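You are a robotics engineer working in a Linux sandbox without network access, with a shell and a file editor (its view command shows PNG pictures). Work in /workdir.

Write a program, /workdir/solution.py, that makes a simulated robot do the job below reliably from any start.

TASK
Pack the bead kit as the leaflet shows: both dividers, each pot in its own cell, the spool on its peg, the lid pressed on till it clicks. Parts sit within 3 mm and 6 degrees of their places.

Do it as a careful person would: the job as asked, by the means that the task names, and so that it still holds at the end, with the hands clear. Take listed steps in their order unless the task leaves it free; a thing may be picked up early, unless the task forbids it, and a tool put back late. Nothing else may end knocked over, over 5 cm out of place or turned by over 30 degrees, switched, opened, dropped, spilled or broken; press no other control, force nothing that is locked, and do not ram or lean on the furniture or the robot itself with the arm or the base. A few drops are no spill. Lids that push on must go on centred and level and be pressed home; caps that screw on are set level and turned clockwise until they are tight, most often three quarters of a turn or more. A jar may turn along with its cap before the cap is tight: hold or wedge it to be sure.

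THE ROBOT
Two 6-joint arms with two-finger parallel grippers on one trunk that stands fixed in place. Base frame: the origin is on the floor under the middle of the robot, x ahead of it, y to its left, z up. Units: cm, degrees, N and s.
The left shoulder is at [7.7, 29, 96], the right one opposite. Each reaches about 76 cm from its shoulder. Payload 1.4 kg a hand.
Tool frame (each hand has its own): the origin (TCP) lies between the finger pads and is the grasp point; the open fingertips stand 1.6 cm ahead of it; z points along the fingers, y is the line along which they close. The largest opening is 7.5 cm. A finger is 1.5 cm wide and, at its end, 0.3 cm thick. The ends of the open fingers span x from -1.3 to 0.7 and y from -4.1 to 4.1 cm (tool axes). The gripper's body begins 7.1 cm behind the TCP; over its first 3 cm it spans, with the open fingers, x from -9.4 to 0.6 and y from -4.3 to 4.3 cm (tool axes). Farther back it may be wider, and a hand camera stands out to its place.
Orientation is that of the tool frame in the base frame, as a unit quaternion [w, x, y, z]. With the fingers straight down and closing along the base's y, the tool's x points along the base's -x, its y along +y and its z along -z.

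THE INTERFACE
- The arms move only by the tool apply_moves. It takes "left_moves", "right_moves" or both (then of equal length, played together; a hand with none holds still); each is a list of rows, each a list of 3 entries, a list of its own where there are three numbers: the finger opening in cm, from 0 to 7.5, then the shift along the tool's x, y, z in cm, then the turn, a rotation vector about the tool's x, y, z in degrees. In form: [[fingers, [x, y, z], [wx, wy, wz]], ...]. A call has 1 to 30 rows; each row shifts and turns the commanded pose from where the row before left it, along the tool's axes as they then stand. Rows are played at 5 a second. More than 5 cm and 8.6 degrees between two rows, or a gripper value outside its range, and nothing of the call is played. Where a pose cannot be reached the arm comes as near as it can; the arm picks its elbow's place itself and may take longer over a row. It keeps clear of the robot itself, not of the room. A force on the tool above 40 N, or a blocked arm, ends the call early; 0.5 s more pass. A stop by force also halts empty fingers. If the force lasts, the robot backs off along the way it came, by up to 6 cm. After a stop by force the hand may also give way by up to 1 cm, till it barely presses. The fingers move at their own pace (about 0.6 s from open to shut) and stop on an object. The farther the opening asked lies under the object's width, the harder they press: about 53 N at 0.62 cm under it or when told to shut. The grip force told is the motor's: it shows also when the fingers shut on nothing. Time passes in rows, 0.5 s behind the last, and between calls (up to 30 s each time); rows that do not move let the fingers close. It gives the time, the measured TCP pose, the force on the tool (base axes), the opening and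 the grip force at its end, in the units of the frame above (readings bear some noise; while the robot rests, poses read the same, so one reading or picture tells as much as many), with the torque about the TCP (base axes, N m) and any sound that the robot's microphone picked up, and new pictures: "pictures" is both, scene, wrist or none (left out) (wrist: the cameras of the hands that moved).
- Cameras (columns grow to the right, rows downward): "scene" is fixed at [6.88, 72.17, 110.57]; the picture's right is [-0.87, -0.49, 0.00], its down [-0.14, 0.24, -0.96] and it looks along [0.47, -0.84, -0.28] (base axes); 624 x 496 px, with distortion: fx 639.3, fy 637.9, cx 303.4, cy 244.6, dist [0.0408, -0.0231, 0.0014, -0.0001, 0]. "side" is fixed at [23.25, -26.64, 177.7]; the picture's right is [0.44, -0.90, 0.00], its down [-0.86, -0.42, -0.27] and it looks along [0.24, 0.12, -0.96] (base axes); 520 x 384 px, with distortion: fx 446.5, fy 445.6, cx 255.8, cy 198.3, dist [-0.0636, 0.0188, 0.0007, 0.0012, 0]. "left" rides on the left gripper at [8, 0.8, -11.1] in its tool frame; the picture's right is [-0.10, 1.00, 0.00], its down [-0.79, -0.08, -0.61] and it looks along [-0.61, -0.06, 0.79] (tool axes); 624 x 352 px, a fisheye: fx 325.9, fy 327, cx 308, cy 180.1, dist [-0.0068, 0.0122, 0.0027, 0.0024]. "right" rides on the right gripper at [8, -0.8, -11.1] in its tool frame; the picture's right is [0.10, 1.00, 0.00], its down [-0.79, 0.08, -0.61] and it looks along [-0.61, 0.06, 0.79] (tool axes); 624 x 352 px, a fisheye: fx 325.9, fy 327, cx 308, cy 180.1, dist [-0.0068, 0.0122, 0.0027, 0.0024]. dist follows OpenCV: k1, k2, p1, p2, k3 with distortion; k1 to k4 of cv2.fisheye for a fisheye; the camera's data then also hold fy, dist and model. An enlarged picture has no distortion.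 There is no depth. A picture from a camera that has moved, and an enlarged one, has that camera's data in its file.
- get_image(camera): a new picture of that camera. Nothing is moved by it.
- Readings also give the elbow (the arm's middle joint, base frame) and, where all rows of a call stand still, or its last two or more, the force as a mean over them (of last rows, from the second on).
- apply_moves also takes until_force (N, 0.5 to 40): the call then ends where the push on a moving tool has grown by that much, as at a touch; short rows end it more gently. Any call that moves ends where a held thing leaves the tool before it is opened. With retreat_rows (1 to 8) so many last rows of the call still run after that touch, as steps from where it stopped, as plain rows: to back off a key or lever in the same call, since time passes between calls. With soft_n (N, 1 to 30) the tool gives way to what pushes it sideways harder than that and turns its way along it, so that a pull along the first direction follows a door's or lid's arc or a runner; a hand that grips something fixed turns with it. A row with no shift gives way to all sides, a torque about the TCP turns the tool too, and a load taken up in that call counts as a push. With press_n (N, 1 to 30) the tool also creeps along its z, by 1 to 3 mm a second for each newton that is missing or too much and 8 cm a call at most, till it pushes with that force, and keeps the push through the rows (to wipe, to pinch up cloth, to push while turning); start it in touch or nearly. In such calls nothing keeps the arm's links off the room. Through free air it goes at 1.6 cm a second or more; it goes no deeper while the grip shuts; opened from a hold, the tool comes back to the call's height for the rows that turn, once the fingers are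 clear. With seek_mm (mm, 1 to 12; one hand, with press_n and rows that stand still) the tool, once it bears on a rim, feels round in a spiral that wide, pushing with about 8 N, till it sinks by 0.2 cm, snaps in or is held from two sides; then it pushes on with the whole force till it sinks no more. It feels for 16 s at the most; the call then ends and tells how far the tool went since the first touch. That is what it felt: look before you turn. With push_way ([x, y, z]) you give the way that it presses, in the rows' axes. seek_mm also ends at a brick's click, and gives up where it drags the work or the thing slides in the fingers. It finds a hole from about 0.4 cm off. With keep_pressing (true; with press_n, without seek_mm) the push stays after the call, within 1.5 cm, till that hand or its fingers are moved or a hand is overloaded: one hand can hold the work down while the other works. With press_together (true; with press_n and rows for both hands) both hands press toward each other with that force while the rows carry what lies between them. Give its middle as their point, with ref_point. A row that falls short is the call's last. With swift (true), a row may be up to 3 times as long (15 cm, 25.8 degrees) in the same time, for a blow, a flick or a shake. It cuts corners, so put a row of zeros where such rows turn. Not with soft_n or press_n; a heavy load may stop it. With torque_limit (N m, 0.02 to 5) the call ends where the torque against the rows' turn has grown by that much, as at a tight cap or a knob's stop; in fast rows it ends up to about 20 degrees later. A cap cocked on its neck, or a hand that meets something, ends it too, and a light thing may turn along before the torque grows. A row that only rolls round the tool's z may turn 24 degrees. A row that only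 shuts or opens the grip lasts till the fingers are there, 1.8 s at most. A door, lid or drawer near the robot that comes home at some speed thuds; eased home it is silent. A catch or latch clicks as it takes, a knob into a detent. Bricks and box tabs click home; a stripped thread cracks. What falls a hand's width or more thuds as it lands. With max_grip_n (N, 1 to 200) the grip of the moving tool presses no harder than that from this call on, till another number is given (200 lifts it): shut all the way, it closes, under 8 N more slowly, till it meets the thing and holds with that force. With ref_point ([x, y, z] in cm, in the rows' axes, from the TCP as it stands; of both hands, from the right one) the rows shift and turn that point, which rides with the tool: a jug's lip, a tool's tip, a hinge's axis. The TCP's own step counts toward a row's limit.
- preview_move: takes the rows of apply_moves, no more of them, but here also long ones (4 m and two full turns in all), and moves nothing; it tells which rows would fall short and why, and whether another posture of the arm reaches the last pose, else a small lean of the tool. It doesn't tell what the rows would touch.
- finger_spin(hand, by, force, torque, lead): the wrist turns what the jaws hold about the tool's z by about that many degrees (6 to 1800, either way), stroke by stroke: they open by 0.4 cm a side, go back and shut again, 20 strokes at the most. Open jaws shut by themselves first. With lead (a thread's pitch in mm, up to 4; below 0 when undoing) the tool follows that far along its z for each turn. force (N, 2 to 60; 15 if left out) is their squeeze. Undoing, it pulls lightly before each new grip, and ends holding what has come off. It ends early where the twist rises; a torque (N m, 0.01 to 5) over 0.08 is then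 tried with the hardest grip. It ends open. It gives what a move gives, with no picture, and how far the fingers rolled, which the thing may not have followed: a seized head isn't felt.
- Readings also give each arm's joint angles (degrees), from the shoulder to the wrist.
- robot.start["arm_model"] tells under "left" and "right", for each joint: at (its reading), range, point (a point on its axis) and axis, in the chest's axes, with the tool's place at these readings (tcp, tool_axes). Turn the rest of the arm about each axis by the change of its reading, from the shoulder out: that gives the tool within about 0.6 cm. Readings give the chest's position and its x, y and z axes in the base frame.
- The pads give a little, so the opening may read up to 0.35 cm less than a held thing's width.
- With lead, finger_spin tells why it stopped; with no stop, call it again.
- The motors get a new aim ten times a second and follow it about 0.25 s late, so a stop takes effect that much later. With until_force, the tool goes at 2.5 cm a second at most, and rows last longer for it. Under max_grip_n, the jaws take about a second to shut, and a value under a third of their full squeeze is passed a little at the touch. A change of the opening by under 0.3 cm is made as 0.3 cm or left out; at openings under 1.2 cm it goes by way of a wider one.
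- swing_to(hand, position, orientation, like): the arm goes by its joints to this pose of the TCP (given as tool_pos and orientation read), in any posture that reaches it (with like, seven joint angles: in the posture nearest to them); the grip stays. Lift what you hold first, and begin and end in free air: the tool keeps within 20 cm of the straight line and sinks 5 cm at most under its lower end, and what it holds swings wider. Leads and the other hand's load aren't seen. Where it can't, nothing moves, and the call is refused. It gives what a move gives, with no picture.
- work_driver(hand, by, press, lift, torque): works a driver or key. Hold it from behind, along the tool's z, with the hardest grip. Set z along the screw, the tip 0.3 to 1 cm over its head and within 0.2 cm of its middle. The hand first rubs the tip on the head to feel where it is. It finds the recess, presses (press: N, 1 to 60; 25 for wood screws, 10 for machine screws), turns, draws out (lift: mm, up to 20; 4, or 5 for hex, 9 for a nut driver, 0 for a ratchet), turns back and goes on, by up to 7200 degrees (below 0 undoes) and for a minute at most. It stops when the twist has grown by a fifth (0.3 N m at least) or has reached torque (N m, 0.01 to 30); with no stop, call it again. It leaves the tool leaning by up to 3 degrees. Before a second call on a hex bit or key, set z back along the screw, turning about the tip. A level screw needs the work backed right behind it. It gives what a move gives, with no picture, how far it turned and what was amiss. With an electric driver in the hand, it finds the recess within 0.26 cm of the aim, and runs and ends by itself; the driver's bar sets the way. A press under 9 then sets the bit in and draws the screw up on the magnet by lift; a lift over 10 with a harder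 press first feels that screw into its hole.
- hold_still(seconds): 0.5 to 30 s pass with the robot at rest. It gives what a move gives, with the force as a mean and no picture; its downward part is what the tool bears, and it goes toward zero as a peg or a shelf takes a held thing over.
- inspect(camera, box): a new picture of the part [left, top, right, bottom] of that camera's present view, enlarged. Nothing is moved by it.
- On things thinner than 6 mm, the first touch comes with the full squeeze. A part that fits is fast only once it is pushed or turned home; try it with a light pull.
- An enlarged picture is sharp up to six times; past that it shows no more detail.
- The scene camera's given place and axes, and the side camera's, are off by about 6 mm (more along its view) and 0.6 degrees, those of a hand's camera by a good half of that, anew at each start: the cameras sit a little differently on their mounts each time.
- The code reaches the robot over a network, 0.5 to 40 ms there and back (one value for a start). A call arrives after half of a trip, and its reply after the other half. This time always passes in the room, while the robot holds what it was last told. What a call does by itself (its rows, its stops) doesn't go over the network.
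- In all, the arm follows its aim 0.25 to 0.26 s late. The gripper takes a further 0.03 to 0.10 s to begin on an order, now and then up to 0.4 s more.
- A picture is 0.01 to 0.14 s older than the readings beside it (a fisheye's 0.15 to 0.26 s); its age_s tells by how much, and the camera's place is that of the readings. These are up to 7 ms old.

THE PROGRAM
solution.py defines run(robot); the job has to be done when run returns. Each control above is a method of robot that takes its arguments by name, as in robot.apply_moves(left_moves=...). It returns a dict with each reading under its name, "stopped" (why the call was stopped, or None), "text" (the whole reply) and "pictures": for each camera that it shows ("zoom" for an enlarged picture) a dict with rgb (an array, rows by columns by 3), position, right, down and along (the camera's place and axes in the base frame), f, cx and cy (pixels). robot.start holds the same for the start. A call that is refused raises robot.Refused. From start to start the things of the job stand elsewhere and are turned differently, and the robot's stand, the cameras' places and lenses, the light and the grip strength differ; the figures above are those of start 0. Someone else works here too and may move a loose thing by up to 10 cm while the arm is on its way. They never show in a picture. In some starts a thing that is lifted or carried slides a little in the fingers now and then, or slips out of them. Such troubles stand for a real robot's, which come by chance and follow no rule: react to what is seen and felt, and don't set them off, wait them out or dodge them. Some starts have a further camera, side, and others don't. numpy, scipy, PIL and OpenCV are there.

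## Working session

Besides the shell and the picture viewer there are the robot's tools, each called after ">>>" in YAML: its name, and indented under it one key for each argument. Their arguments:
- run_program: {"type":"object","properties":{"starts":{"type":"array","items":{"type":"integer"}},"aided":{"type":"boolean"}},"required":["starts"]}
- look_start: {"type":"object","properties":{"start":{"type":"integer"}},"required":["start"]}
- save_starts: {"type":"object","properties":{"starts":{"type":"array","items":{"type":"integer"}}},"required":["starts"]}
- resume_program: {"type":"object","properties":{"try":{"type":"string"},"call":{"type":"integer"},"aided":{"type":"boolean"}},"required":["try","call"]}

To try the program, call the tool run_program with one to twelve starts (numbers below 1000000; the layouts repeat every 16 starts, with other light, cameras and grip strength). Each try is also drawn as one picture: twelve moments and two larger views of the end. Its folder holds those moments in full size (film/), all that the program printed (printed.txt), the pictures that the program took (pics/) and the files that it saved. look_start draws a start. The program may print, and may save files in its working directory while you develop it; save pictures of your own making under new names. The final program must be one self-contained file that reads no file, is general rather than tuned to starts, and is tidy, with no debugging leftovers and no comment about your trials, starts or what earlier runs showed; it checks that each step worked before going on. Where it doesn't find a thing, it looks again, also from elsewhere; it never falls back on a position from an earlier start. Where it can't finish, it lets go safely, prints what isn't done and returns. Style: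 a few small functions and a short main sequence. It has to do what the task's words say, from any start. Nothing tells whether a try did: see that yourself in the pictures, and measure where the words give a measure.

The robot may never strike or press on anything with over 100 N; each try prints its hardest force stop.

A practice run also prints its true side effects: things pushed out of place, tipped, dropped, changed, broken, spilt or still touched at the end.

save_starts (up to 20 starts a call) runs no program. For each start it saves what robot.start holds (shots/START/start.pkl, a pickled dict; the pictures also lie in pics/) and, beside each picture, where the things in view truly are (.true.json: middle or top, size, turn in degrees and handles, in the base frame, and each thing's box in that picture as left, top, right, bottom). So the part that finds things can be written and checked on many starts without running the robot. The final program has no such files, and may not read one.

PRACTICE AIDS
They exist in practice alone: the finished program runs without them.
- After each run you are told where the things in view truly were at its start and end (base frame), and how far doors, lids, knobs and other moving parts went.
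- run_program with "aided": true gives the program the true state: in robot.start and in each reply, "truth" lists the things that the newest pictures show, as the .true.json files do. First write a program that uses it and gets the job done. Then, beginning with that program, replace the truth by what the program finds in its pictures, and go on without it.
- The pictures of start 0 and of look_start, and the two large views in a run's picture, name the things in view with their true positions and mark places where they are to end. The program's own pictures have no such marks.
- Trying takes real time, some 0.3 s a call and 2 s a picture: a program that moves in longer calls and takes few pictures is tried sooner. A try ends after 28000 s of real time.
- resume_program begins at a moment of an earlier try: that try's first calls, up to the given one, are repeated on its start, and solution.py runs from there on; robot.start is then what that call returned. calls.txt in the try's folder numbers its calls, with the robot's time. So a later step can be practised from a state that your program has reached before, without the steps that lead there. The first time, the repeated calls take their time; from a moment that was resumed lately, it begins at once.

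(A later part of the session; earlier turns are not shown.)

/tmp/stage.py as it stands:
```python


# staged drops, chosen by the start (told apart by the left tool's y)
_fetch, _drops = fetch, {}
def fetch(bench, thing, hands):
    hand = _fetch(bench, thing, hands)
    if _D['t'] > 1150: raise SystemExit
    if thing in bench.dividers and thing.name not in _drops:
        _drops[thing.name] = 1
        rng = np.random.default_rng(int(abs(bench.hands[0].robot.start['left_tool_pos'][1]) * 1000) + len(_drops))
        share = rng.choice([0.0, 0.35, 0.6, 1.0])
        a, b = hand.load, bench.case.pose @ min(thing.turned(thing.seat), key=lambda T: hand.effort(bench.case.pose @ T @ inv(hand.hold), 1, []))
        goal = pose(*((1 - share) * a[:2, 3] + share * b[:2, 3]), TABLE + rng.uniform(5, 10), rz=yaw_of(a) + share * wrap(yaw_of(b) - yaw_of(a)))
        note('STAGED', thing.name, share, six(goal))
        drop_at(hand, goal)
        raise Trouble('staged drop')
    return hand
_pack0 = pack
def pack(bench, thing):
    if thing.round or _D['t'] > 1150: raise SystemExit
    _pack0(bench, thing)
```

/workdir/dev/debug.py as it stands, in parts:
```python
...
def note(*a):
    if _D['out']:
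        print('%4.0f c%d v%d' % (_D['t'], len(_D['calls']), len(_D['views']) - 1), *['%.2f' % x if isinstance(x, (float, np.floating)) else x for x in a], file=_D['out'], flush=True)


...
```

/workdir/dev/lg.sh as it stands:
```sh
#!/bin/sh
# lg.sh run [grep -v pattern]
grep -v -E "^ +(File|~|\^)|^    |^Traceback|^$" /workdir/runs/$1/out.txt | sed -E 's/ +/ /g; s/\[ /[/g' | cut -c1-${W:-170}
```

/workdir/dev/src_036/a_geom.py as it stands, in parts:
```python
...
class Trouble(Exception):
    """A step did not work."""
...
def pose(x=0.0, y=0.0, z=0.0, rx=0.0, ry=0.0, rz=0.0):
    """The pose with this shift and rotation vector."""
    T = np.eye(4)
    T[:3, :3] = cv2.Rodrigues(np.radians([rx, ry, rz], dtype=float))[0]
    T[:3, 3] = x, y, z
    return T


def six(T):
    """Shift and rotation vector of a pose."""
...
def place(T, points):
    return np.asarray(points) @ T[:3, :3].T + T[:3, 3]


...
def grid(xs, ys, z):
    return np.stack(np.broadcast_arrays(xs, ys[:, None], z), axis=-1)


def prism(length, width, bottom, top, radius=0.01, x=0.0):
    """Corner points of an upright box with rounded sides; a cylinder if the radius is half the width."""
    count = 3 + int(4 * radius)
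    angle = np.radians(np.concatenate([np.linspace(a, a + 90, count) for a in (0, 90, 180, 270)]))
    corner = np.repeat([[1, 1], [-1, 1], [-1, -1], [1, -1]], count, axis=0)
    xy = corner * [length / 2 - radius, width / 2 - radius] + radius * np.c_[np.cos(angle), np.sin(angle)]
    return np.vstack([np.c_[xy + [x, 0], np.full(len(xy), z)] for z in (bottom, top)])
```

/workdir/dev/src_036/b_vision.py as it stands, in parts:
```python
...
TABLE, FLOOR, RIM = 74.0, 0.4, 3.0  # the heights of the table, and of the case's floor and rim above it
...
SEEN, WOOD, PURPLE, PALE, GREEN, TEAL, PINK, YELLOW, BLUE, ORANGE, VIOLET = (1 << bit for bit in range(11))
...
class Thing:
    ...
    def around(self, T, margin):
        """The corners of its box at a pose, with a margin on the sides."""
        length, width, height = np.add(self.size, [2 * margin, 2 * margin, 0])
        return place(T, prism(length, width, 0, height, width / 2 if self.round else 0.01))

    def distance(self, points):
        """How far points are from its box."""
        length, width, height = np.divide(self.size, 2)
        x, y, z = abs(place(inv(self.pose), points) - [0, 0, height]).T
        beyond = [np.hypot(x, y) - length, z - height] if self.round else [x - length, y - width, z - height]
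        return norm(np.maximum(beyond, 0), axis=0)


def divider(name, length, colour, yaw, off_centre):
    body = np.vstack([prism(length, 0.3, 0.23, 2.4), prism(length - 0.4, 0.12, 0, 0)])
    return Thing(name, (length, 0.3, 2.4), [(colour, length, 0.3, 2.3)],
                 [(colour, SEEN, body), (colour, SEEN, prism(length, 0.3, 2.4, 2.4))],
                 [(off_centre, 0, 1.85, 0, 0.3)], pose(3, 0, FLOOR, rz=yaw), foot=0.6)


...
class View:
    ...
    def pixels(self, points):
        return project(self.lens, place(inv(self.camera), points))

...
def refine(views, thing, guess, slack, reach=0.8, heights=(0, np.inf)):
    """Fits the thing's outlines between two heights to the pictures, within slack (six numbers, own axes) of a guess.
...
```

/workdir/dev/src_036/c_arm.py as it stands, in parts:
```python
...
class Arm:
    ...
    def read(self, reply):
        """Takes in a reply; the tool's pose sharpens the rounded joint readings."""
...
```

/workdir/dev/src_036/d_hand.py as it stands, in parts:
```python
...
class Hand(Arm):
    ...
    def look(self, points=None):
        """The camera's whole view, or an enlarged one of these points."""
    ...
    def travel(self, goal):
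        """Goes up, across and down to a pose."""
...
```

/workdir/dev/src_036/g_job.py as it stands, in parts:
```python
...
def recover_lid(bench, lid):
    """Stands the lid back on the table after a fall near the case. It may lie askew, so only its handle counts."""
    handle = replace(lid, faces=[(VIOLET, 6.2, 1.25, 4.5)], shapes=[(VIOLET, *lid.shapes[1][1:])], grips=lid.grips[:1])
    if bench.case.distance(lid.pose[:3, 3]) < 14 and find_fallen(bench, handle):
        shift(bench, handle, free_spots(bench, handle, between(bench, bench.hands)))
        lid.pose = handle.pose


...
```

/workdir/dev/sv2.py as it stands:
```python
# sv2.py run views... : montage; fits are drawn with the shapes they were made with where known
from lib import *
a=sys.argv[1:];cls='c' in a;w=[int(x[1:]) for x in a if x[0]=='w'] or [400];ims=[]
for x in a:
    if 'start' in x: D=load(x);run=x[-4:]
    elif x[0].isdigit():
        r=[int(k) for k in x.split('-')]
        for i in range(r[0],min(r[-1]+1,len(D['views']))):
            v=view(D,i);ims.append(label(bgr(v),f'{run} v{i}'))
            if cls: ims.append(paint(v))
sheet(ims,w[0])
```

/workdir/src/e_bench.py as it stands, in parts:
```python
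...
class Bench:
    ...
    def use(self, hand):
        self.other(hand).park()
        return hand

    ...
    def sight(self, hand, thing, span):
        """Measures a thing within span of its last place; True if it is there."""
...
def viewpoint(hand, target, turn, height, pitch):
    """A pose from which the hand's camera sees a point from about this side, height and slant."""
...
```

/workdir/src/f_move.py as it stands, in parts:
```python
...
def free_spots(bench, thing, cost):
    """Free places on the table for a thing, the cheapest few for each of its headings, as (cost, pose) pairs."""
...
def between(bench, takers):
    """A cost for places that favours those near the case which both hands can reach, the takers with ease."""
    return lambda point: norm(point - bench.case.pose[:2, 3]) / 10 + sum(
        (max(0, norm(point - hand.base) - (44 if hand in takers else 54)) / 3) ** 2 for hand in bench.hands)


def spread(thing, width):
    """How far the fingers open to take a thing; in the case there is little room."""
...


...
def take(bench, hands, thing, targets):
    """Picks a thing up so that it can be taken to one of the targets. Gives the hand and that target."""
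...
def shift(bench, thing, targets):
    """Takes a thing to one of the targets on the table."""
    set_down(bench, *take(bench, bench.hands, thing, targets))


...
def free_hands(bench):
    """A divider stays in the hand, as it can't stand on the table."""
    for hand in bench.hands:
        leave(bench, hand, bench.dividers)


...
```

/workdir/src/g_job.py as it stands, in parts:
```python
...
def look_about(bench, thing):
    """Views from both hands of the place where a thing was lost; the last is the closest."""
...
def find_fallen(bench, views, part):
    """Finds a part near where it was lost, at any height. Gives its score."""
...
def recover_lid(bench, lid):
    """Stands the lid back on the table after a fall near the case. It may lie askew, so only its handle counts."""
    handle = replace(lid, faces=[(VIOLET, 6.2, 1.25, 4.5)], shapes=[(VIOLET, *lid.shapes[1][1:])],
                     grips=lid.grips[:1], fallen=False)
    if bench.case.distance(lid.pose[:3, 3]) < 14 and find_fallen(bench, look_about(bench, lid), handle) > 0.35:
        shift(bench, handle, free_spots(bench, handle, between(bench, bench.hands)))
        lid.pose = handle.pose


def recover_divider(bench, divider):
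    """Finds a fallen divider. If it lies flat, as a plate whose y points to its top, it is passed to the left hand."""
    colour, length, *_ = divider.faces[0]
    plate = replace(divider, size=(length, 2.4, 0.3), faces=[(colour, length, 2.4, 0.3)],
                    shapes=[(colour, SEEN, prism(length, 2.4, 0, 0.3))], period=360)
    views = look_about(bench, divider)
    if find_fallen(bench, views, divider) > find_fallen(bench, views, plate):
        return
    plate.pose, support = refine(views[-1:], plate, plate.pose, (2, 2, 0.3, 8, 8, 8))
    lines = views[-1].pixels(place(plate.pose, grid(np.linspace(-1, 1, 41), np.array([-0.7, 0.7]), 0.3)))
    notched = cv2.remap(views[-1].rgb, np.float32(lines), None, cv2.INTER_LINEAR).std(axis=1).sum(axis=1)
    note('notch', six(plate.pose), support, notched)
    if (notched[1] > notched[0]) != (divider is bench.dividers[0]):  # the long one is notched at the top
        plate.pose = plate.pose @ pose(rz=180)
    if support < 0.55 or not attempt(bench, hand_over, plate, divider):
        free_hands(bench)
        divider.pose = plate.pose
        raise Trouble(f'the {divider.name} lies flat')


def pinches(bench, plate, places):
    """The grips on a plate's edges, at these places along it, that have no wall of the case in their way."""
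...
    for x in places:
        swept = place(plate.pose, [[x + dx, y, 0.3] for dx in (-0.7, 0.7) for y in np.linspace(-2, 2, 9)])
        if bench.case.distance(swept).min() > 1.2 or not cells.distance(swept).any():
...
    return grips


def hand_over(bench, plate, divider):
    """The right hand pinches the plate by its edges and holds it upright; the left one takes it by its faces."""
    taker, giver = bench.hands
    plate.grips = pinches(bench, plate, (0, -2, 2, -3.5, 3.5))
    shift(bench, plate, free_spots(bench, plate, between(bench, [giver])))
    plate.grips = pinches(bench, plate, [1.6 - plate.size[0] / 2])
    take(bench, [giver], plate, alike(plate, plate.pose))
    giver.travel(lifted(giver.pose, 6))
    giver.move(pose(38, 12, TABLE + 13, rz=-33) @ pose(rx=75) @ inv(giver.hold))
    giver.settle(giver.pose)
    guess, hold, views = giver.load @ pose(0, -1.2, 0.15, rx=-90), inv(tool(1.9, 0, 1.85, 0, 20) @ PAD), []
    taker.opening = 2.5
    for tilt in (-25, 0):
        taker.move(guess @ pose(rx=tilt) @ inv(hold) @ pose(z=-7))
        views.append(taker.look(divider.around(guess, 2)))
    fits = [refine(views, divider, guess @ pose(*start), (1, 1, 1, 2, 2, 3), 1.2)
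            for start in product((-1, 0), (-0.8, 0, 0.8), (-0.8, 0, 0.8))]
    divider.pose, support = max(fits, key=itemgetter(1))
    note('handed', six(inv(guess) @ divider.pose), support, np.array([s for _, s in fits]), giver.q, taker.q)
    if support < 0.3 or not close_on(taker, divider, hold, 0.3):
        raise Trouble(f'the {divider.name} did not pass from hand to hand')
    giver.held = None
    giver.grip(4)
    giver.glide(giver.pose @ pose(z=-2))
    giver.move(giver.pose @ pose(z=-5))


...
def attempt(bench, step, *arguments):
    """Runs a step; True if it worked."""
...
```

>>> run_program:
  starts: [1104,1106,1107,1108,1109,1110,1111,1112]
  aided: true

```text
start 1104: the program ran to its end; ended at 653 s after 330 calls; force stops 0; side effects: none; picture: runs/038_start1104/film.png
truly, at the start (base frame, cm): purple bead case middle [41.4, -5.7, 75.5], turned -75.0 degrees; long divider middle [41.7, 18.5, 75.8], turned -90.0 degrees; short divider middle [46.7, 18.5, 75.8], turned -90.0 degrees; pink bead pot middle [60.4, -25.6, 76.1], turned -76.0 degrees; yellow bead pot middle [68.0, -34.4, 76.1], turned 159.0 degrees; blue bead pot middle [52.1, -0.5, 76.1], turned 0.0 degrees; orange bead pot middle [47.6, -31.4, 76.1], turned -56.0 degrees; elastic cord spool middle [52.2, -20.7, 76.0], turned -84.0 degrees; clear case lid middle [61.3, 28.1, 76.7], turned 179.0 degrees
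truly, at the end (base frame, cm): purple bead case middle [40.5, -2.1, 75.5], turned 52.0 degrees; long divider middle [42.4, 0.2, 75.6], turned -128.0 degrees; short divider middle [42.4, 0.2, 75.6], turned -38.0 degrees; pink bead pot middle [60.4, -25.6, 76.1], turned -76.0 degrees; yellow bead pot middle [68.0, -34.4, 76.1], turned 159.0 degrees; blue bead pot middle [41.2, -28.9, 76.1], turned 0.0 degrees; orange bead pot middle [47.6, -31.4, 76.1], turned -56.0 degrees; elastic cord spool middle [52.2, -20.7, 76.0], turned -84.0 degrees; clear case lid middle [61.3, 28.1, 76.7], turned 179.0 degrees; gift box middle [45.2, 50.5, 76.0], turned -90.0 degrees
g: staged drop
g: staged drop

start 1106: the program ran to its end; ended at 824 s after 432 calls; force stops 0; side effects: none; picture: runs/038_start1106/film.png
truly, at the start (base frame, cm): purple bead case middle [56.8, -10.8, 75.5], turned -26.0 degrees; long divider middle [41.7, 23.5, 75.8], turned -90.0 degrees; short divider middle [46.7, 23.5, 75.8], turned -90.0 degrees; pink bead pot middle [36.6, 8.0, 76.1], turned 14.0 degrees; yellow bead pot middle [39.4, -7.8, 76.1], turned -10.0 degrees; blue bead pot middle [41.5, -31.4, 76.1], turned 163.0 degrees; orange bead pot middle [39.1, -16.8, 76.1], turned -151.0 degrees; elastic cord spool middle [44.8, 2.3, 76.0], turned 24.0 degrees; clear case lid middle [61.4, 11.7, 76.7], turned 172.0 degrees
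truly, at the end (base frame, cm): purple bead case middle [41.5, 2.4, 75.5], turned 57.0 degrees; long divider middle [43.2, 4.9, 75.6], turned 57.0 degrees; short divider middle [43.2, 4.9, 75.6], turned -33.0 degrees; pink bead pot middle [47.5, -28.6, 76.1], turned -48.0 degrees; yellow bead pot middle [34.9, -28.8, 76.1], turned -40.0 degrees; blue bead pot middle [41.5, -31.4, 76.1], turned 163.0 degrees; orange bead pot middle [39.1, -16.8, 76.1], turned -151.0 degrees; elastic cord spool middle [41.4, -23.9, 76.0], turned -2.0 degrees; clear case lid middle [61.4, 11.7, 76.7], turned 172.0 degrees; gift box middle [45.2, 55.5, 76.0], turned -90.0 degrees
g: staged drop
g: staged drop

start 1107: the program ran to its end; ended at 807 s after 370 calls; force stops 0; side effects: none; picture: runs/038_start1107/film.png
truly, at the start (base frame, cm): purple bead case middle [47.2, 1.9, 75.5], turned -122.0 degrees; long divider middle [41.7, 23.5, 75.8], turned -90.0 degrees; short divider middle [46.7, 23.5, 75.8], turned -90.0 degrees; pink bead pot middle [45.1, -18.5, 76.1], turned 68.0 degrees; yellow bead pot middle [42.0, -25.3, 76.1], turned 5.0 degrees; blue bead pot middle [53.7, -23.6, 76.1], turned 95.0 degrees; orange bead pot middle [44.3, -39.0, 76.1], turned -68.0 degrees; elastic cord spool middle [35.7, -34.4, 76.0], turned -3.0 degrees; clear case lid middle [63.0, 11.2, 76.7], turned 96.0 degrees
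truly, at the end (base frame, cm): purple bead case middle [40.8, 2.9, 75.5], turned -129.0 degrees; long divider middle [39.0, 0.6, 75.6], turned -129.0 degrees; short divider middle [40.9, 4.1, 77.0], turned -60.0 degrees; pink bead pot middle [45.1, -18.5, 76.1], turned 68.0 degrees; yellow bead pot middle [42.0, -25.3, 76.1], turned 5.0 degrees; blue bead pot middle [53.7, -23.6, 76.1], turned 95.0 degrees; orange bead pot middle [44.3, -39.0, 76.1], turned -68.0 degrees; elastic cord spool middle [35.7, -34.4, 76.0], turned -3.0 degrees; clear case lid middle [63.0, 11.2, 76.7], turned 96.0 degrees; gift box middle [45.2, 55.5, 76.0], turned -90.0 degrees
g: staged drop
g: staged drop
hand_over: the short divider could not be picked up
take_stock: the short divider lies flat
hand_over: the short divider could not be picked up
take_stock: the short divider lies flat
hand_over: the short divider could not be picked up
take_stock: the short divider lies flat
hand_over: the short divider could not be picked up
take_stock: the short divider lies flat
hand_over: the short divider could not be picked up
take_stock: the short divider lies flat
hand_over: the short divider could not be picked up
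take_stock: the short divider lies flat
Not packed: short divider, pink pot, yellow pot, blue pot, orange pot, spool, lid.

start 1108: the program ran to its end; ended at 1015 s after 503 calls; force stops 0; side effects: none; picture: runs/038_start1108/film.png
truly, at the start (base frame, cm): purple bead case middle [37.9, 5.5, 75.5], turned 140.0 degrees; long divider middle [36.7, 33.5, 75.8], turned -90.0 degrees; short divider middle [41.7, 33.5, 75.8], turned -90.0 degrees; pink bead pot middle [49.0, -24.4, 76.1], turned 25.0 degrees; yellow bead pot middle [56.0, 14.3, 76.1], turned -85.0 degrees; blue bead pot middle [52.1, 6.8, 76.1], turned -29.0 degrees; orange bead pot middle [56.8, -12.6, 76.1], turned 47.0 degrees; elastic cord spool middle [53.4, -4.7, 76.0], turned 8.0 degrees; clear case lid middle [52.2, 32.5, 76.7], turned 91.0 degrees
truly, at the end (base frame, cm): purple bead case middle [36.9, 0.8, 75.5], turned -136.0 degrees; long divider middle [34.7, -1.3, 75.6], turned -136.0 degrees; short divider middle [34.8, -1.3, 75.6], turned -46.0 degrees; pink bead pot middle [49.0, -24.4, 76.1], turned 25.0 degrees; yellow bead pot middle [56.0, 14.3, 76.1], turned -85.0 degrees; blue bead pot middle [52.1, 6.8, 76.1], turned -29.0 degrees; orange bead pot middle [56.8, -12.6, 76.1], turned 47.0 degrees; elastic cord spool middle [53.4, -4.7, 76.0], turned 8.0 degrees; clear case lid middle [52.2, 32.5, 76.7], turned 91.0 degrees
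g: staged drop
hand_over: the long divider could not be picked up
take_stock: the long divider lies flat
g: stopped in row 3 (right hand): the held thing left the tool; the commanded pose is now the measured one
g: staged drop

start 1109: the program ran to its end; ended at 531 s after 230 calls; force stops 0; side effects: none; picture: runs/038_start1109/film.png
truly, at the start (base frame, cm): purple bead case middle [49.6, 4.3, 75.5], turned -15.0 degrees; long divider middle [46.7, 33.5, 75.8], turned -90.0 degrees; short divider middle [51.7, 33.5, 75.8], turned -90.0 degrees; pink bead pot middle [50.6, -19.9, 76.1], turned 101.0 degrees; yellow bead pot middle [56.0, -29.3, 76.1], turned 41.0 degrees; blue bead pot middle [48.9, -10.3, 76.1], turned -66.0 degrees; orange bead pot middle [70.3, 13.7, 76.1], turned 39.0 degrees; elastic cord spool middle [61.8, -10.4, 76.0], turned -160.0 degrees; clear case lid middle [69.7, 40.5, 76.7], turned 73.0 degrees; gift box middle [50.2, 65.5, 76.0], turned -90.0 degrees
truly, at the end (base frame, cm): purple bead case middle [46.6, 2.9, 75.5], turned 146.0 degrees; long divider middle [45.2, 7.1, 75.9], turned 151.0 degrees; short divider middle [51.7, 33.5, 75.8], turned -90.0 degrees; pink bead pot middle [50.6, -19.9, 76.1], turned 101.0 degrees; yellow bead pot middle [56.0, -29.3, 76.1], turned 41.0 degrees; blue bead pot middle [48.9, -10.3, 76.1], turned -66.0 degrees; orange bead pot middle [70.3, 13.7, 76.1], turned 39.0 degrees; elastic cord spool middle [61.8, -10.4, 76.0], turned -160.0 degrees; clear case lid middle [69.7, 40.5, 76.7], turned 73.0 degrees
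g: staged drop
hand_over: the long divider could not be picked up
take_stock: the long divider lies flat
hand_over: the long divider could not be picked up
take_stock: the long divider lies flat
hand_over: the long divider could not be picked up
take_stock: the long divider lies flat
hand_over: the long divider could not be picked up
take_stock: the long divider lies flat
hand_over: the long divider could not be picked up
take_stock: the long divider lies flat
hand_over: the long divider could not be picked up
take_stock: the long divider lies flat
Not packed: long divider, short divider, pink pot, yellow pot, blue pot, orange pot, spool, lid.

start 1110: the program ran to its end; ended at 938 s after 455 calls; force stops 0; side effects: none; picture: runs/038_start1110/film.png
truly, at the start (base frame, cm): purple bead case middle [53.2, 6.4, 75.5], turned 173.0 degrees; long divider middle [46.7, 28.5, 75.8], turned -90.0 degrees; short divider middle [51.7, 28.5, 75.8], turned -90.0 degrees; pink bead pot middle [71.5, 14.2, 76.1], turned -37.0 degrees; yellow bead pot middle [40.4, -11.7, 76.1], turned 43.0 degrees; blue bead pot middle [39.9, 2.8, 76.1], turned 112.0 degrees; orange bead pot middle [54.6, -17.4, 76.1], turned -3.0 degrees; elastic cord spool middle [49.9, -4.6, 76.0], turned -70.0 degrees; clear case lid middle [64.6, 36.5, 76.7], turned -118.0 degrees; gift box middle [50.2, 60.5, 76.0], turned -90.0 degrees
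truly, at the end (base frame, cm): purple bead case middle [44.0, 1.5, 75.5], turned 58.0 degrees; long divider middle [45.6, 4.0, 75.6], turned -122.0 degrees; short divider middle [45.6, 4.0, 75.6], turned 148.0 degrees; pink bead pot middle [71.5, 14.2, 76.1], turned -37.0 degrees; yellow bead pot middle [40.2, -11.7, 76.1], turned 42.0 degrees; blue bead pot middle [39.0, -29.8, 76.1], turned 82.0 degrees; orange bead pot middle [54.6, -17.4, 76.1], turned -3.0 degrees; elastic cord spool middle [45.8, -29.7, 76.0], turned -101.0 degrees; clear case lid middle [64.6, 36.5, 76.7], turned -118.0 degrees
g: staged drop
g: stopped in row 5 (right hand): the held thing left the tool; the commanded pose is now the measured one
g: staged drop

start 1111: the program ran to its end; ended at 562 s after 298 calls; force stops 0; side effects: none; picture: runs/038_start1111/film.png
truly, at the start (base frame, cm): purple bead case middle [56.8, 2.7, 75.5], turned -110.0 degrees; long divider middle [36.7, 23.5, 75.8], turned -90.0 degrees; short divider middle [41.7, 23.5, 75.8], turned -90.0 degrees; pink bead pot middle [32.7, 12.6, 76.1], turned 117.0 degrees; yellow bead pot middle [35.3, -10.3, 76.1], turned 58.0 degrees; blue bead pot middle [41.4, -29.2, 76.1], turned 112.0 degrees; orange bead pot middle [44.9, -14.1, 76.1], turned -65.0 degrees; elastic cord spool middle [40.6, -39.9, 76.0], turned 59.0 degrees; clear case lid middle [59.4, 23.4, 76.7], turned 84.0 degrees; gift box middle [40.2, 55.5, 76.0], turned -90.0 degrees
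truly, at the end (base frame, cm): purple bead case middle [36.1, 3.7, 75.5], turned -135.0 degrees; long divider middle [34.0, 1.5, 75.6], turned 45.0 degrees; short divider middle [34.0, 1.5, 75.6], turned -45.0 degrees; pink bead pot middle [32.7, 12.6, 76.1], turned 117.0 degrees; yellow bead pot middle [35.3, -10.3, 76.1], turned 58.0 degrees; blue bead pot middle [41.4, -29.2, 76.1], turned 112.0 degrees; orange bead pot middle [44.9, -14.1, 76.1], turned -65.0 degrees; elastic cord spool middle [40.6, -39.9, 76.0], turned 59.0 degrees; clear case lid middle [59.4, 23.4, 76.7], turned 84.0 degrees; gift box middle [40.2, 55.5, 76.0], turned -90.0 degrees
g: staged drop
g: staged drop

start 1112: the program ran to its end; ended at 760 s after 368 calls; force stops 0; side effects: none; picture: runs/038_start1112/film.png
truly, at the start (base frame, cm): purple bead case middle [40.8, 17.5, 75.5], turned 123.0 degrees; long divider middle [41.7, 33.5, 75.8], turned -90.0 degrees; short divider middle [46.7, 33.5, 75.8], turned -90.0 degrees; pink bead pot middle [39.3, -24.3, 76.1], turned 101.0 degrees; yellow bead pot middle [40.5, -14.7, 76.1], turned -149.0 degrees; blue bead pot middle [55.9, -2.8, 76.1], turned 134.0 degrees; orange bead pot middle [46.7, 2.5, 76.1], turned 36.0 degrees; elastic cord spool middle [59.7, -16.7, 76.0], turned -50.0 degrees; clear case lid middle [61.3, 13.5, 76.7], turned -111.0 degrees
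truly, at the end (base frame, cm): purple bead case middle [39.7, 3.9, 75.5], turned 58.0 degrees; long divider middle [41.3, 6.4, 75.6], turned 58.0 degrees; short divider middle [41.3, 10.1, 77.1], turned 167.0 degrees; pink bead pot middle [39.3, -24.3, 76.1], turned 101.0 degrees; yellow bead pot middle [40.5, -14.7, 76.1], turned -149.0 degrees; blue bead pot middle [55.9, -2.8, 76.1], turned 134.0 degrees; orange bead pot middle [42.0, -30.4, 76.1], turned -10.0 degrees; elastic cord spool middle [59.7, -16.7, 76.0], turned -50.0 degrees; clear case lid middle [61.3, 13.5, 76.7], turned -111.0 degrees
g: staged drop
g: staged drop
hand_over: the short divider could not be picked up
take_stock: the short divider lies flat
hand_over: the short divider could not be picked up
take_stock: the short divider lies flat
hand_over: the short divider could not be picked up
take_stock: the short divider lies flat
hand_over: the short divider could not be picked up
take_stock: the short divider lies flat
hand_over: the short divider could not be picked up
take_stock: the short divider lies flat
hand_over: the short divider could not be picked up
take_stock: the short divider lies flat
Not packed: short divider, pink pot, yellow pot, blue pot, orange pot, spool, lid.
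```

```bash
cd /workdir && for s in 1107 1109 1112 1108; do echo == $s; W=150 dev/lg.sh 038_start$s | grep -E "STAGED|fallen|notch|plan (short|long).*None|TROUBLE" | tail -n +1 | head -14 | tail -9; done
```

```text
== 1107
 573 c272 v77 STAGED short divider 1.00 [38.95 1.01 79.18 0.00 0.00 -39.54]
 581 c276 v77 TROUBLE staged drop
 619 c294 v81 fallen short divider [42.19 4.26 74.45 0.00 0.00 120.00] 0.56 [0.50 0.56 0.48 0.42 0.41 0.26 0.26 0.20 0.21 0.20]
 619 c294 v81 fallen short divider [41.39 4.06 76.45 0.00 0.00 120.00] 0.90 [0.32 0.41 0.52 0.65 0.82 0.90 0.80 0.65 0.52 0.41]
 619 c294 v81 notch [41.44 4.33 76.50 5.81 3.10 120.28] 0.87 [121.25 99.99]
 619 c294 v81 plan short divider 60 None
 619 c294 v81 TROUBLE the short divider could not be picked up
 630 c298 v81 TROUBLE the short divider lies flat
 655 c309 v85 fallen short divider [42.09 4.58 74.45 0.00 0.00 120.00] 0.56 [0.49 0.56 0.48 0.43 0.41 0.30 0.29 0.29 0.24 0.19]
== 1109
 340 c154 v53 plan long divider 60 None
 340 c154 v53 TROUBLE the long divider could not be picked up
 351 c158 v53 TROUBLE the long divider lies flat
 376 c169 v57 fallen long divider [45.62 6.91 74.11 0.00 0.00 130.00] 0.33 [0.33 0.32 0.26 0.22 0.31 0.21 0.18 0.21 0.16 0.17]
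 376 c169 v57 fallen long divider [45.22 7.31 75.61 0.00 0.00 140.00] 0.61 [0.39 0.46 0.56 0.61 0.58 0.48 0.35 0.27 0.21 0.18]
 376 c169 v57 notch [44.78 7.33 75.84 8.33 -16.24 149.98] 0.81 [12.07 126.66]
 376 c169 v57 plan long divider 60 None
 376 c169 v57 TROUBLE the long divider could not be picked up
 386 c172 v57 TROUBLE the long divider lies flat
== 1112
 537 c276 v83 TROUBLE staged drop
 574 c293 v87 fallen short divider [41.53 10.81 74.59 0.00 0.00 165.00] 0.50 [0.46 0.50 0.49 0.34 0.36 0.23 0.27 0.22 0.14 0.13]
 574 c293 v87 fallen short divider [41.33 9.81 76.59 0.00 0.00 165.00] 0.89 [0.21 0.24 0.24 0.39 0.64 0.89 0.73 0.52 0.33 0.27]
 574 c293 v87 notch [41.44 9.74 76.74 0.05 0.69 166.58] 0.93 [80.60 6.04]
 574 c293 v87 plan short divider 60 None
 574 c293 v87 TROUBLE the short divider could not be picked up
 584 c296 v87 TROUBLE the short divider lies flat
 609 c307 v91 fallen short divider [41.09 9.39 75.09 0.00 0.00 165.00] 0.49 [0.48 0.49 0.49 0.34 0.37 0.22 0.26 0.26 0.14 0.14]
 609 c307 v91 fallen short divider [41.49 9.79 76.59 0.00 0.00 165.00] 0.87 [0.24 0.26 0.27 0.40 0.62 0.87 0.73 0.54 0.34 0.30]
== 1108
 373 c180 v57 TROUBLE the long divider could not be picked up
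 388 c188 v57 TROUBLE the long divider lies flat
 413 c199 v61 fallen long divider [42.25 11.45 74.17 0.00 0.00 135.00] 0.29 [0.29 0.24 0.26 0.21 0.20 0.19 0.28 0.21 0.20 0.22]
 413 c199 v61 fallen long divider [36.25 10.65 74.17 0.00 0.00 170.00] 0.67 [0.67 0.59 0.45 0.34 0.28 0.23 0.22 0.17 0.17 0.17]
 413 c199 v61 notch [36.25 10.21 73.92 -1.12 -9.19 173.39] 0.88 [130.91 3.69]
 658 c324 v87 TROUBLE stopped in row 3 (right hand): the held thing left the tool; the commanded pose is now the measured one
 773 c378 v97 STAGED short divider 0.60 [37.32 12.55 81.13 0.00 0.00 8.27]
 780 c382 v97 TROUBLE staged drop
 818 c399 v101 fallen short divider [37.32 15.52 74.67 0.00 0.00 30.00] 0.27 [0.25 0.27 0.17 0.14 0.14 0.14 0.13 0.13 0.13 0.12]
```

```bash
cd /workdir/dev && python3 sv2.py 038_start1107 80 81 038_start1109 52 53 57 038_start1112 86 87 038_start1108 52 57 61 w380; W=170 ./lg.sh 038_start1108 | sed -n '/STAGED long/,/v61 notch/p' | head -24; for s in 1108 1110; do W=170 ./lg.sh 038_start$s | grep -B4 -A1 '!!' | head -8; done
```

```text
 256 c117 v48 STAGED long divider 1.00 [35.85 7.51 81.63 0.00 0.00 -40.21]
 265 c121 v48 TROUBLE staged drop
 275 c125 v48 SNAP recover_divider long divider
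 297 c134 v52 fallen long divider [43.58 15.55 78.17 0.00 0.00 90.00] 0.35 [0.22 0.24 0.26 0.21 0.21 0.21 0.24 0.35 0.35 0.22]
 297 c134 v52 fallen long divider [35.78 7.15 74.17 0.00 0.00 170.00] 0.70 [0.70 0.60 0.47 0.31 0.25 0.24 0.20 0.16 0.16 0.17]
 297 c134 v52 notch [35.87 6.54 73.89 -2.10 -8.65 169.17] 0.88 [122.17 4.25]
 297 c134 v52 plan long divider 1.73 ('left', array([32.00, -4.50, 0.00]), 'pitch', 0)
 304 c137 v53 sight long divider [35.64 6.87 74.39 -0.00 0.01 -11.10] moved [-0.23 0.33 0.50] score 0.80 support 0.96
 314 c142 v53 gripped 0.00 [0.35 0.25 0.79 -0.57 0.64 -0.37] q [34.36 49.54 84.46 46.29 90.11 24.14]
 316 c144 v53 plan long divider 1.70 ('left', array([32.00, -4.50, 0.00]), 'pitch', 0)
 318 c146 v54 sight long divider [36.64 7.86 74.43 0.01 0.04 -4.01] moved [1.00 1.00 0.04] score 0.87 support 0.93
 328 c151 v54 gripped 0.00 [0.12 0.16 0.69 -0.20 -0.07 -0.10] q [31.57 49.90 84.09 47.11 90.18 28.70]
 331 c153 v54 plan long divider 1.74 ('left', array([32.00, -4.50, 0.00]), 'pitch', 0)
 332 c155 v55 sight long divider [36.47 8.52 74.42 0.00 0.02 -4.09] moved [-0.17 0.65 -0.01] score 0.85 support 0.96
 342 c160 v55 gripped 0.00 [0.19 0.22 0.68 -0.20 0.18 -0.07] q [31.03 48.97 85.90 45.99 90.30 28.11]
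 345 c162 v55 plan long divider 1.74 ('left', array([32.00, -4.50, 0.00]), 'pitch', 0)
 346 c164 v56 sight long divider [36.38 9.08 74.44 -0.00 0.02 -4.02] moved [-0.09 0.56 0.02] score 0.90 support 0.96
 356 c169 v56 gripped 0.00 [0.30 0.26 0.72 -0.50 0.49 -0.10] q [30.36 48.08 87.39 44.98 90.15 27.48]
 359 c171 v56 plan long divider 1.73 ('left', array([32.00, -4.50, 0.00]), 'pitch', 0)
 360 c173 v57 sight long divider [36.20 9.80 74.42 0.00 0.03 -5.12] moved [-0.18 0.72 -0.03] score 0.88 support 0.96
 370 c178 v57 gripped 0.00 [0.26 0.16 0.71 -0.40 0.43 0.16] q [29.69 47.21 89.17 44.18 90.20 25.97]
 373 c180 v57 TROUBLE the long divider could not be picked up
 388 c188 v57 TROUBLE the long divider lies flat
 390 c190 v57 SNAP recover_divider long divider
 638 c315 v86 case to [37.17 0.57 73.97 0.00 0.00 -136.38] cost 0.00 []
 638 c315 v86 plan case 1.08 ('right', array([37.17, 0.57, -136.38]), 'pitch', 0)
 648 c319 v87 sight case [37.28 -3.10 74.00 0.48 0.18 134.07] moved [-0.37 -0.00 -0.29] score 0.68 support 0.91
 654 c322 v87 gripped 0.22 [0.09 -0.04 0.05 -0.01 0.29 -0.14] q [38.83 56.08 69.67 52.19 88.20 -1.67]
 658 c324 v87 !! stopped in row 3 (right hand): the held thing left the tool; the commanded pose is now the measured one ['stopped in row 3 (right hand): the held thing l
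 658 c324 v87 TROUBLE stopped in row 3 (right hand): the held thing left the tool; the commanded pose is now the measured one
 575 c282 v78 case to [44.42 1.45 73.80 0.00 0.00 58.15] cost 7.07 []
 575 c282 v78 plan case 2.04 ('right', array([44.42, 1.45, 58.15]), 'pitch', 20)
 584 c286 v79 sight case [45.17 3.89 73.86 -0.07 0.05 147.19] moved [-0.01 0.11 0.10] score 0.52 support 0.91
 591 c289 v79 gripped 0.23 [0.34 0.07 0.03 -0.39 0.54 0.04] q [37.17 54.34 73.50 33.77 83.47 -18.52]
 596 c292 v79 !! stopped in row 5 (right hand): the held thing left the tool; the commanded pose is now the measured one ['stopped in row 5 (right hand): the held thing l
 596 c292 v79 TROUBLE stopped in row 5 (right hand): the held thing left the tool; the commanded pose is now the measured one
```

View /workdir/dev/a.png

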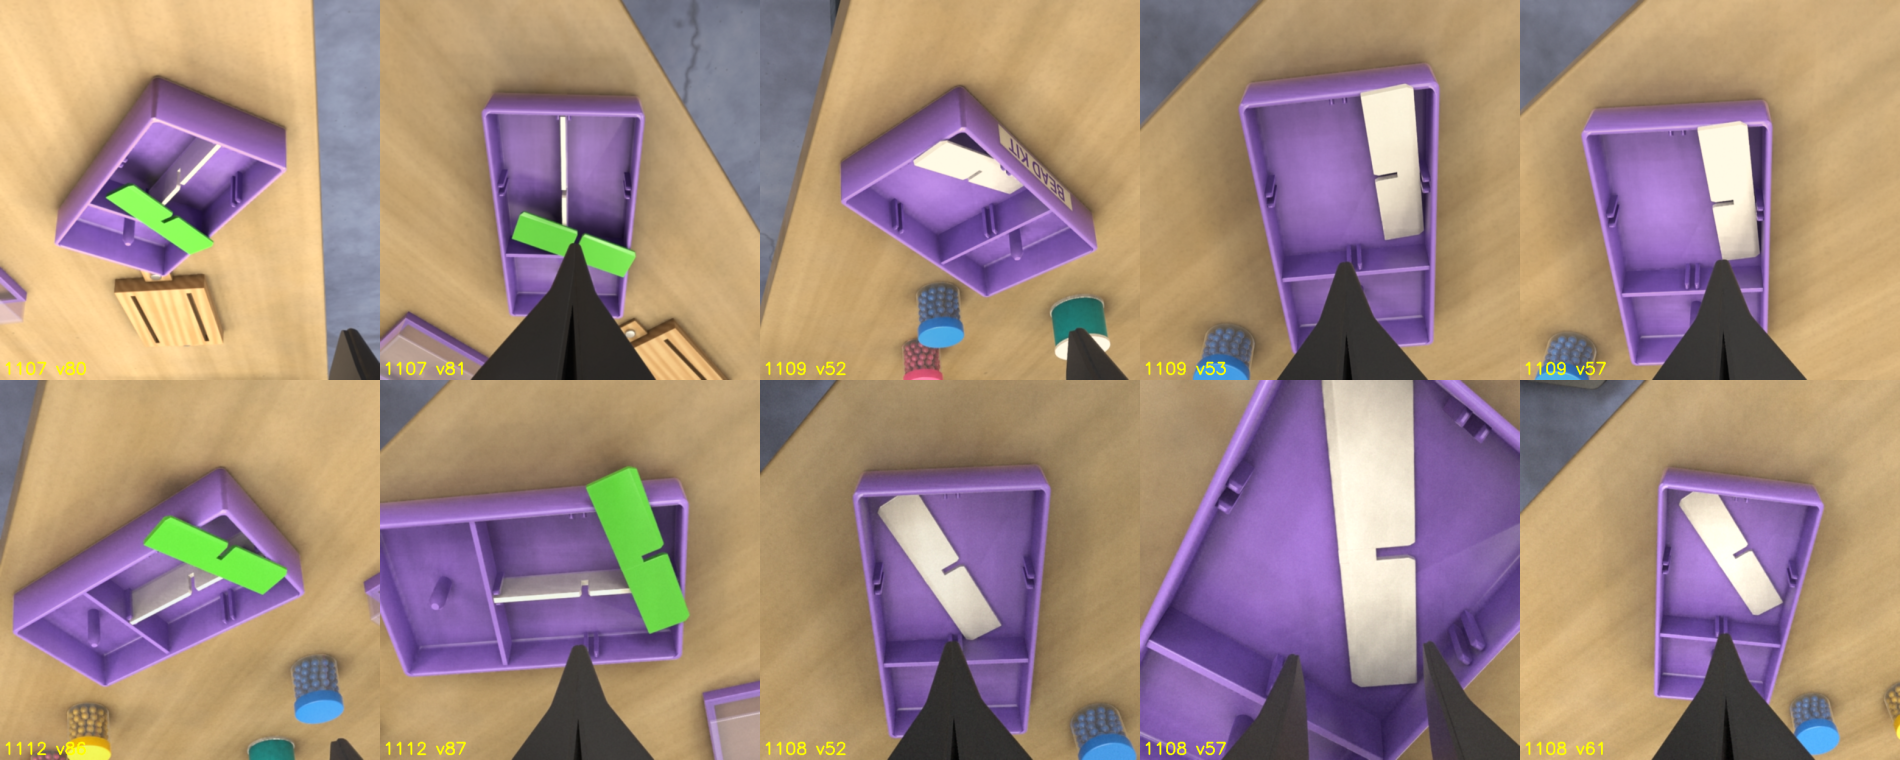

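```bash
cd /workdir && cat > /tmp/e5.py <<'EOF'
import sys,re
sys.path.insert(0,'dev'); from ed import sub
s=open('src/g_job.py').read()
a=s.index('def recover_divider'); b=s.index("    take(bench, [giver], plate")
s=s[:a]+'''def recover_divider(bench, divider):
    """Finds a fallen divider. If it lies flat, as a plate, it is passed to the left hand."""
    colour, length, *_ = divider.faces[0]
    plate = replace(divider, size=(length, 2.4, 0.3), faces=[(colour, length, 2.4, 0.3)],
                    shapes=[(colour, SEEN, prism(length, 2.4, 0, 0.3))], period=360)
    views = look_about(bench, divider)
    if find_fallen(bench, views, divider) > find_fallen(bench, views, plate):
        return
    plate.pose, support = refine(views[-1:], plate, plate.pose, (2, 2, 0.3, 8, 8, 8))
    note('plate', six(plate.pose), support)
    if not (support > 0.55 and attempt(bench, lay_out, plate, divider) and attempt(bench, hand_over, plate, divider)):
        free_hands(bench)
        divider.pose = plate.pose
        raise Trouble(f'the {divider.name} lies flat')


def pinches(bench, plate, places):
    """The grips on a plate's edges, at these places along it, that have no wall of the case in their way."""
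    cells, grips = Thing('cells', (9.7, 8.5, RIM), pose=bench.case.pose @ pose(3)), []
    for x in places:
        swept = place(plate.pose, [[x + dx, y, 0.3] for dx in (-0.7, 0.7) for y in np.linspace(-2.3, 2.3, 9)])
        if plate.foot > RIM - 0.5 or bench.case.distance(swept).min() > 1 or not cells.distance(swept).any():
            grips += [(x, 0, 0.3, yaw, 2.2) for yaw in (0, 180)]
    return grips


def lay_out(bench, plate, divider):
    """Lays a plate on the bare table, and sees by its notch which edge is the divider's top; its y points there."""
    plate.grips, eye = pinches(bench, plate, (0, -2, 2, -3.5, 3.5)), bench.hands[1]
    shift(bench, plate, free_spots(bench, plate, between(bench, [eye])))
    bench.use(eye).travel(viewpoint(eye, plate.pose[:3, 3], 0, 18, 5))
    if not bench.sight(eye, plate, 2.5):
        raise Trouble(f'the {plate.name} is not where it was laid')
    view = eye.look(plate.around(plate.pose, 1))
    lines = view.pixels(place(plate.pose, grid(np.linspace(-1, 1, 41), np.array([-0.7, 0.7]), 0.3)))
    notched = cv2.remap(view.rgb, np.float32(lines), None, cv2.INTER_LINEAR).std(axis=1).sum(axis=1)
    note('notch', six(plate.pose), notched)
    if (notched[1] > notched[0]) != (divider is bench.dividers[0]):  # the long one is notched at the top
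        plate.pose = plate.pose @ pose(rz=180)


def hand_over(bench, plate, divider):
    """The right hand pinches the plate by its edges and holds it upright; the left one takes it by its faces."""
    taker, giver = bench.hands
    plate.grips = pinches(bench, plate, [1.6 - plate.size[0] / 2])
'''+s[b:]
open('src/g_job.py','w').write(s)
sub('f_move.py',('''    """How far the fingers open to take a thing; in the case there is little room."""
    return min(7.5, width + (1.2 if thing.foot and (thing.round or thing.fallen) else 3))
''','''    """How far the fingers open to take a thing; there is little room in the case, and beside a fallen divider."""
    if thing.round and thing.foot:
        return width + 1.2
    return min(7.5, width + (1.8 if thing.fallen and thing.size[2] < RIM else 3))
'''))
sub('g_job.py',(""",
                     grips=lid.grips[:1], fallen=False)""",", grips=lid.grips[:1])"))
EOF
python3 /tmp/e5.py; awk 'length>120 && !/note\(/{print FILENAME": "FNR}' src/*.py; cat dev/dropper.py /tmp/stage.py > /tmp/x.py && ./build.sh /tmp/x.py && echo ok
```

```text
ok
```

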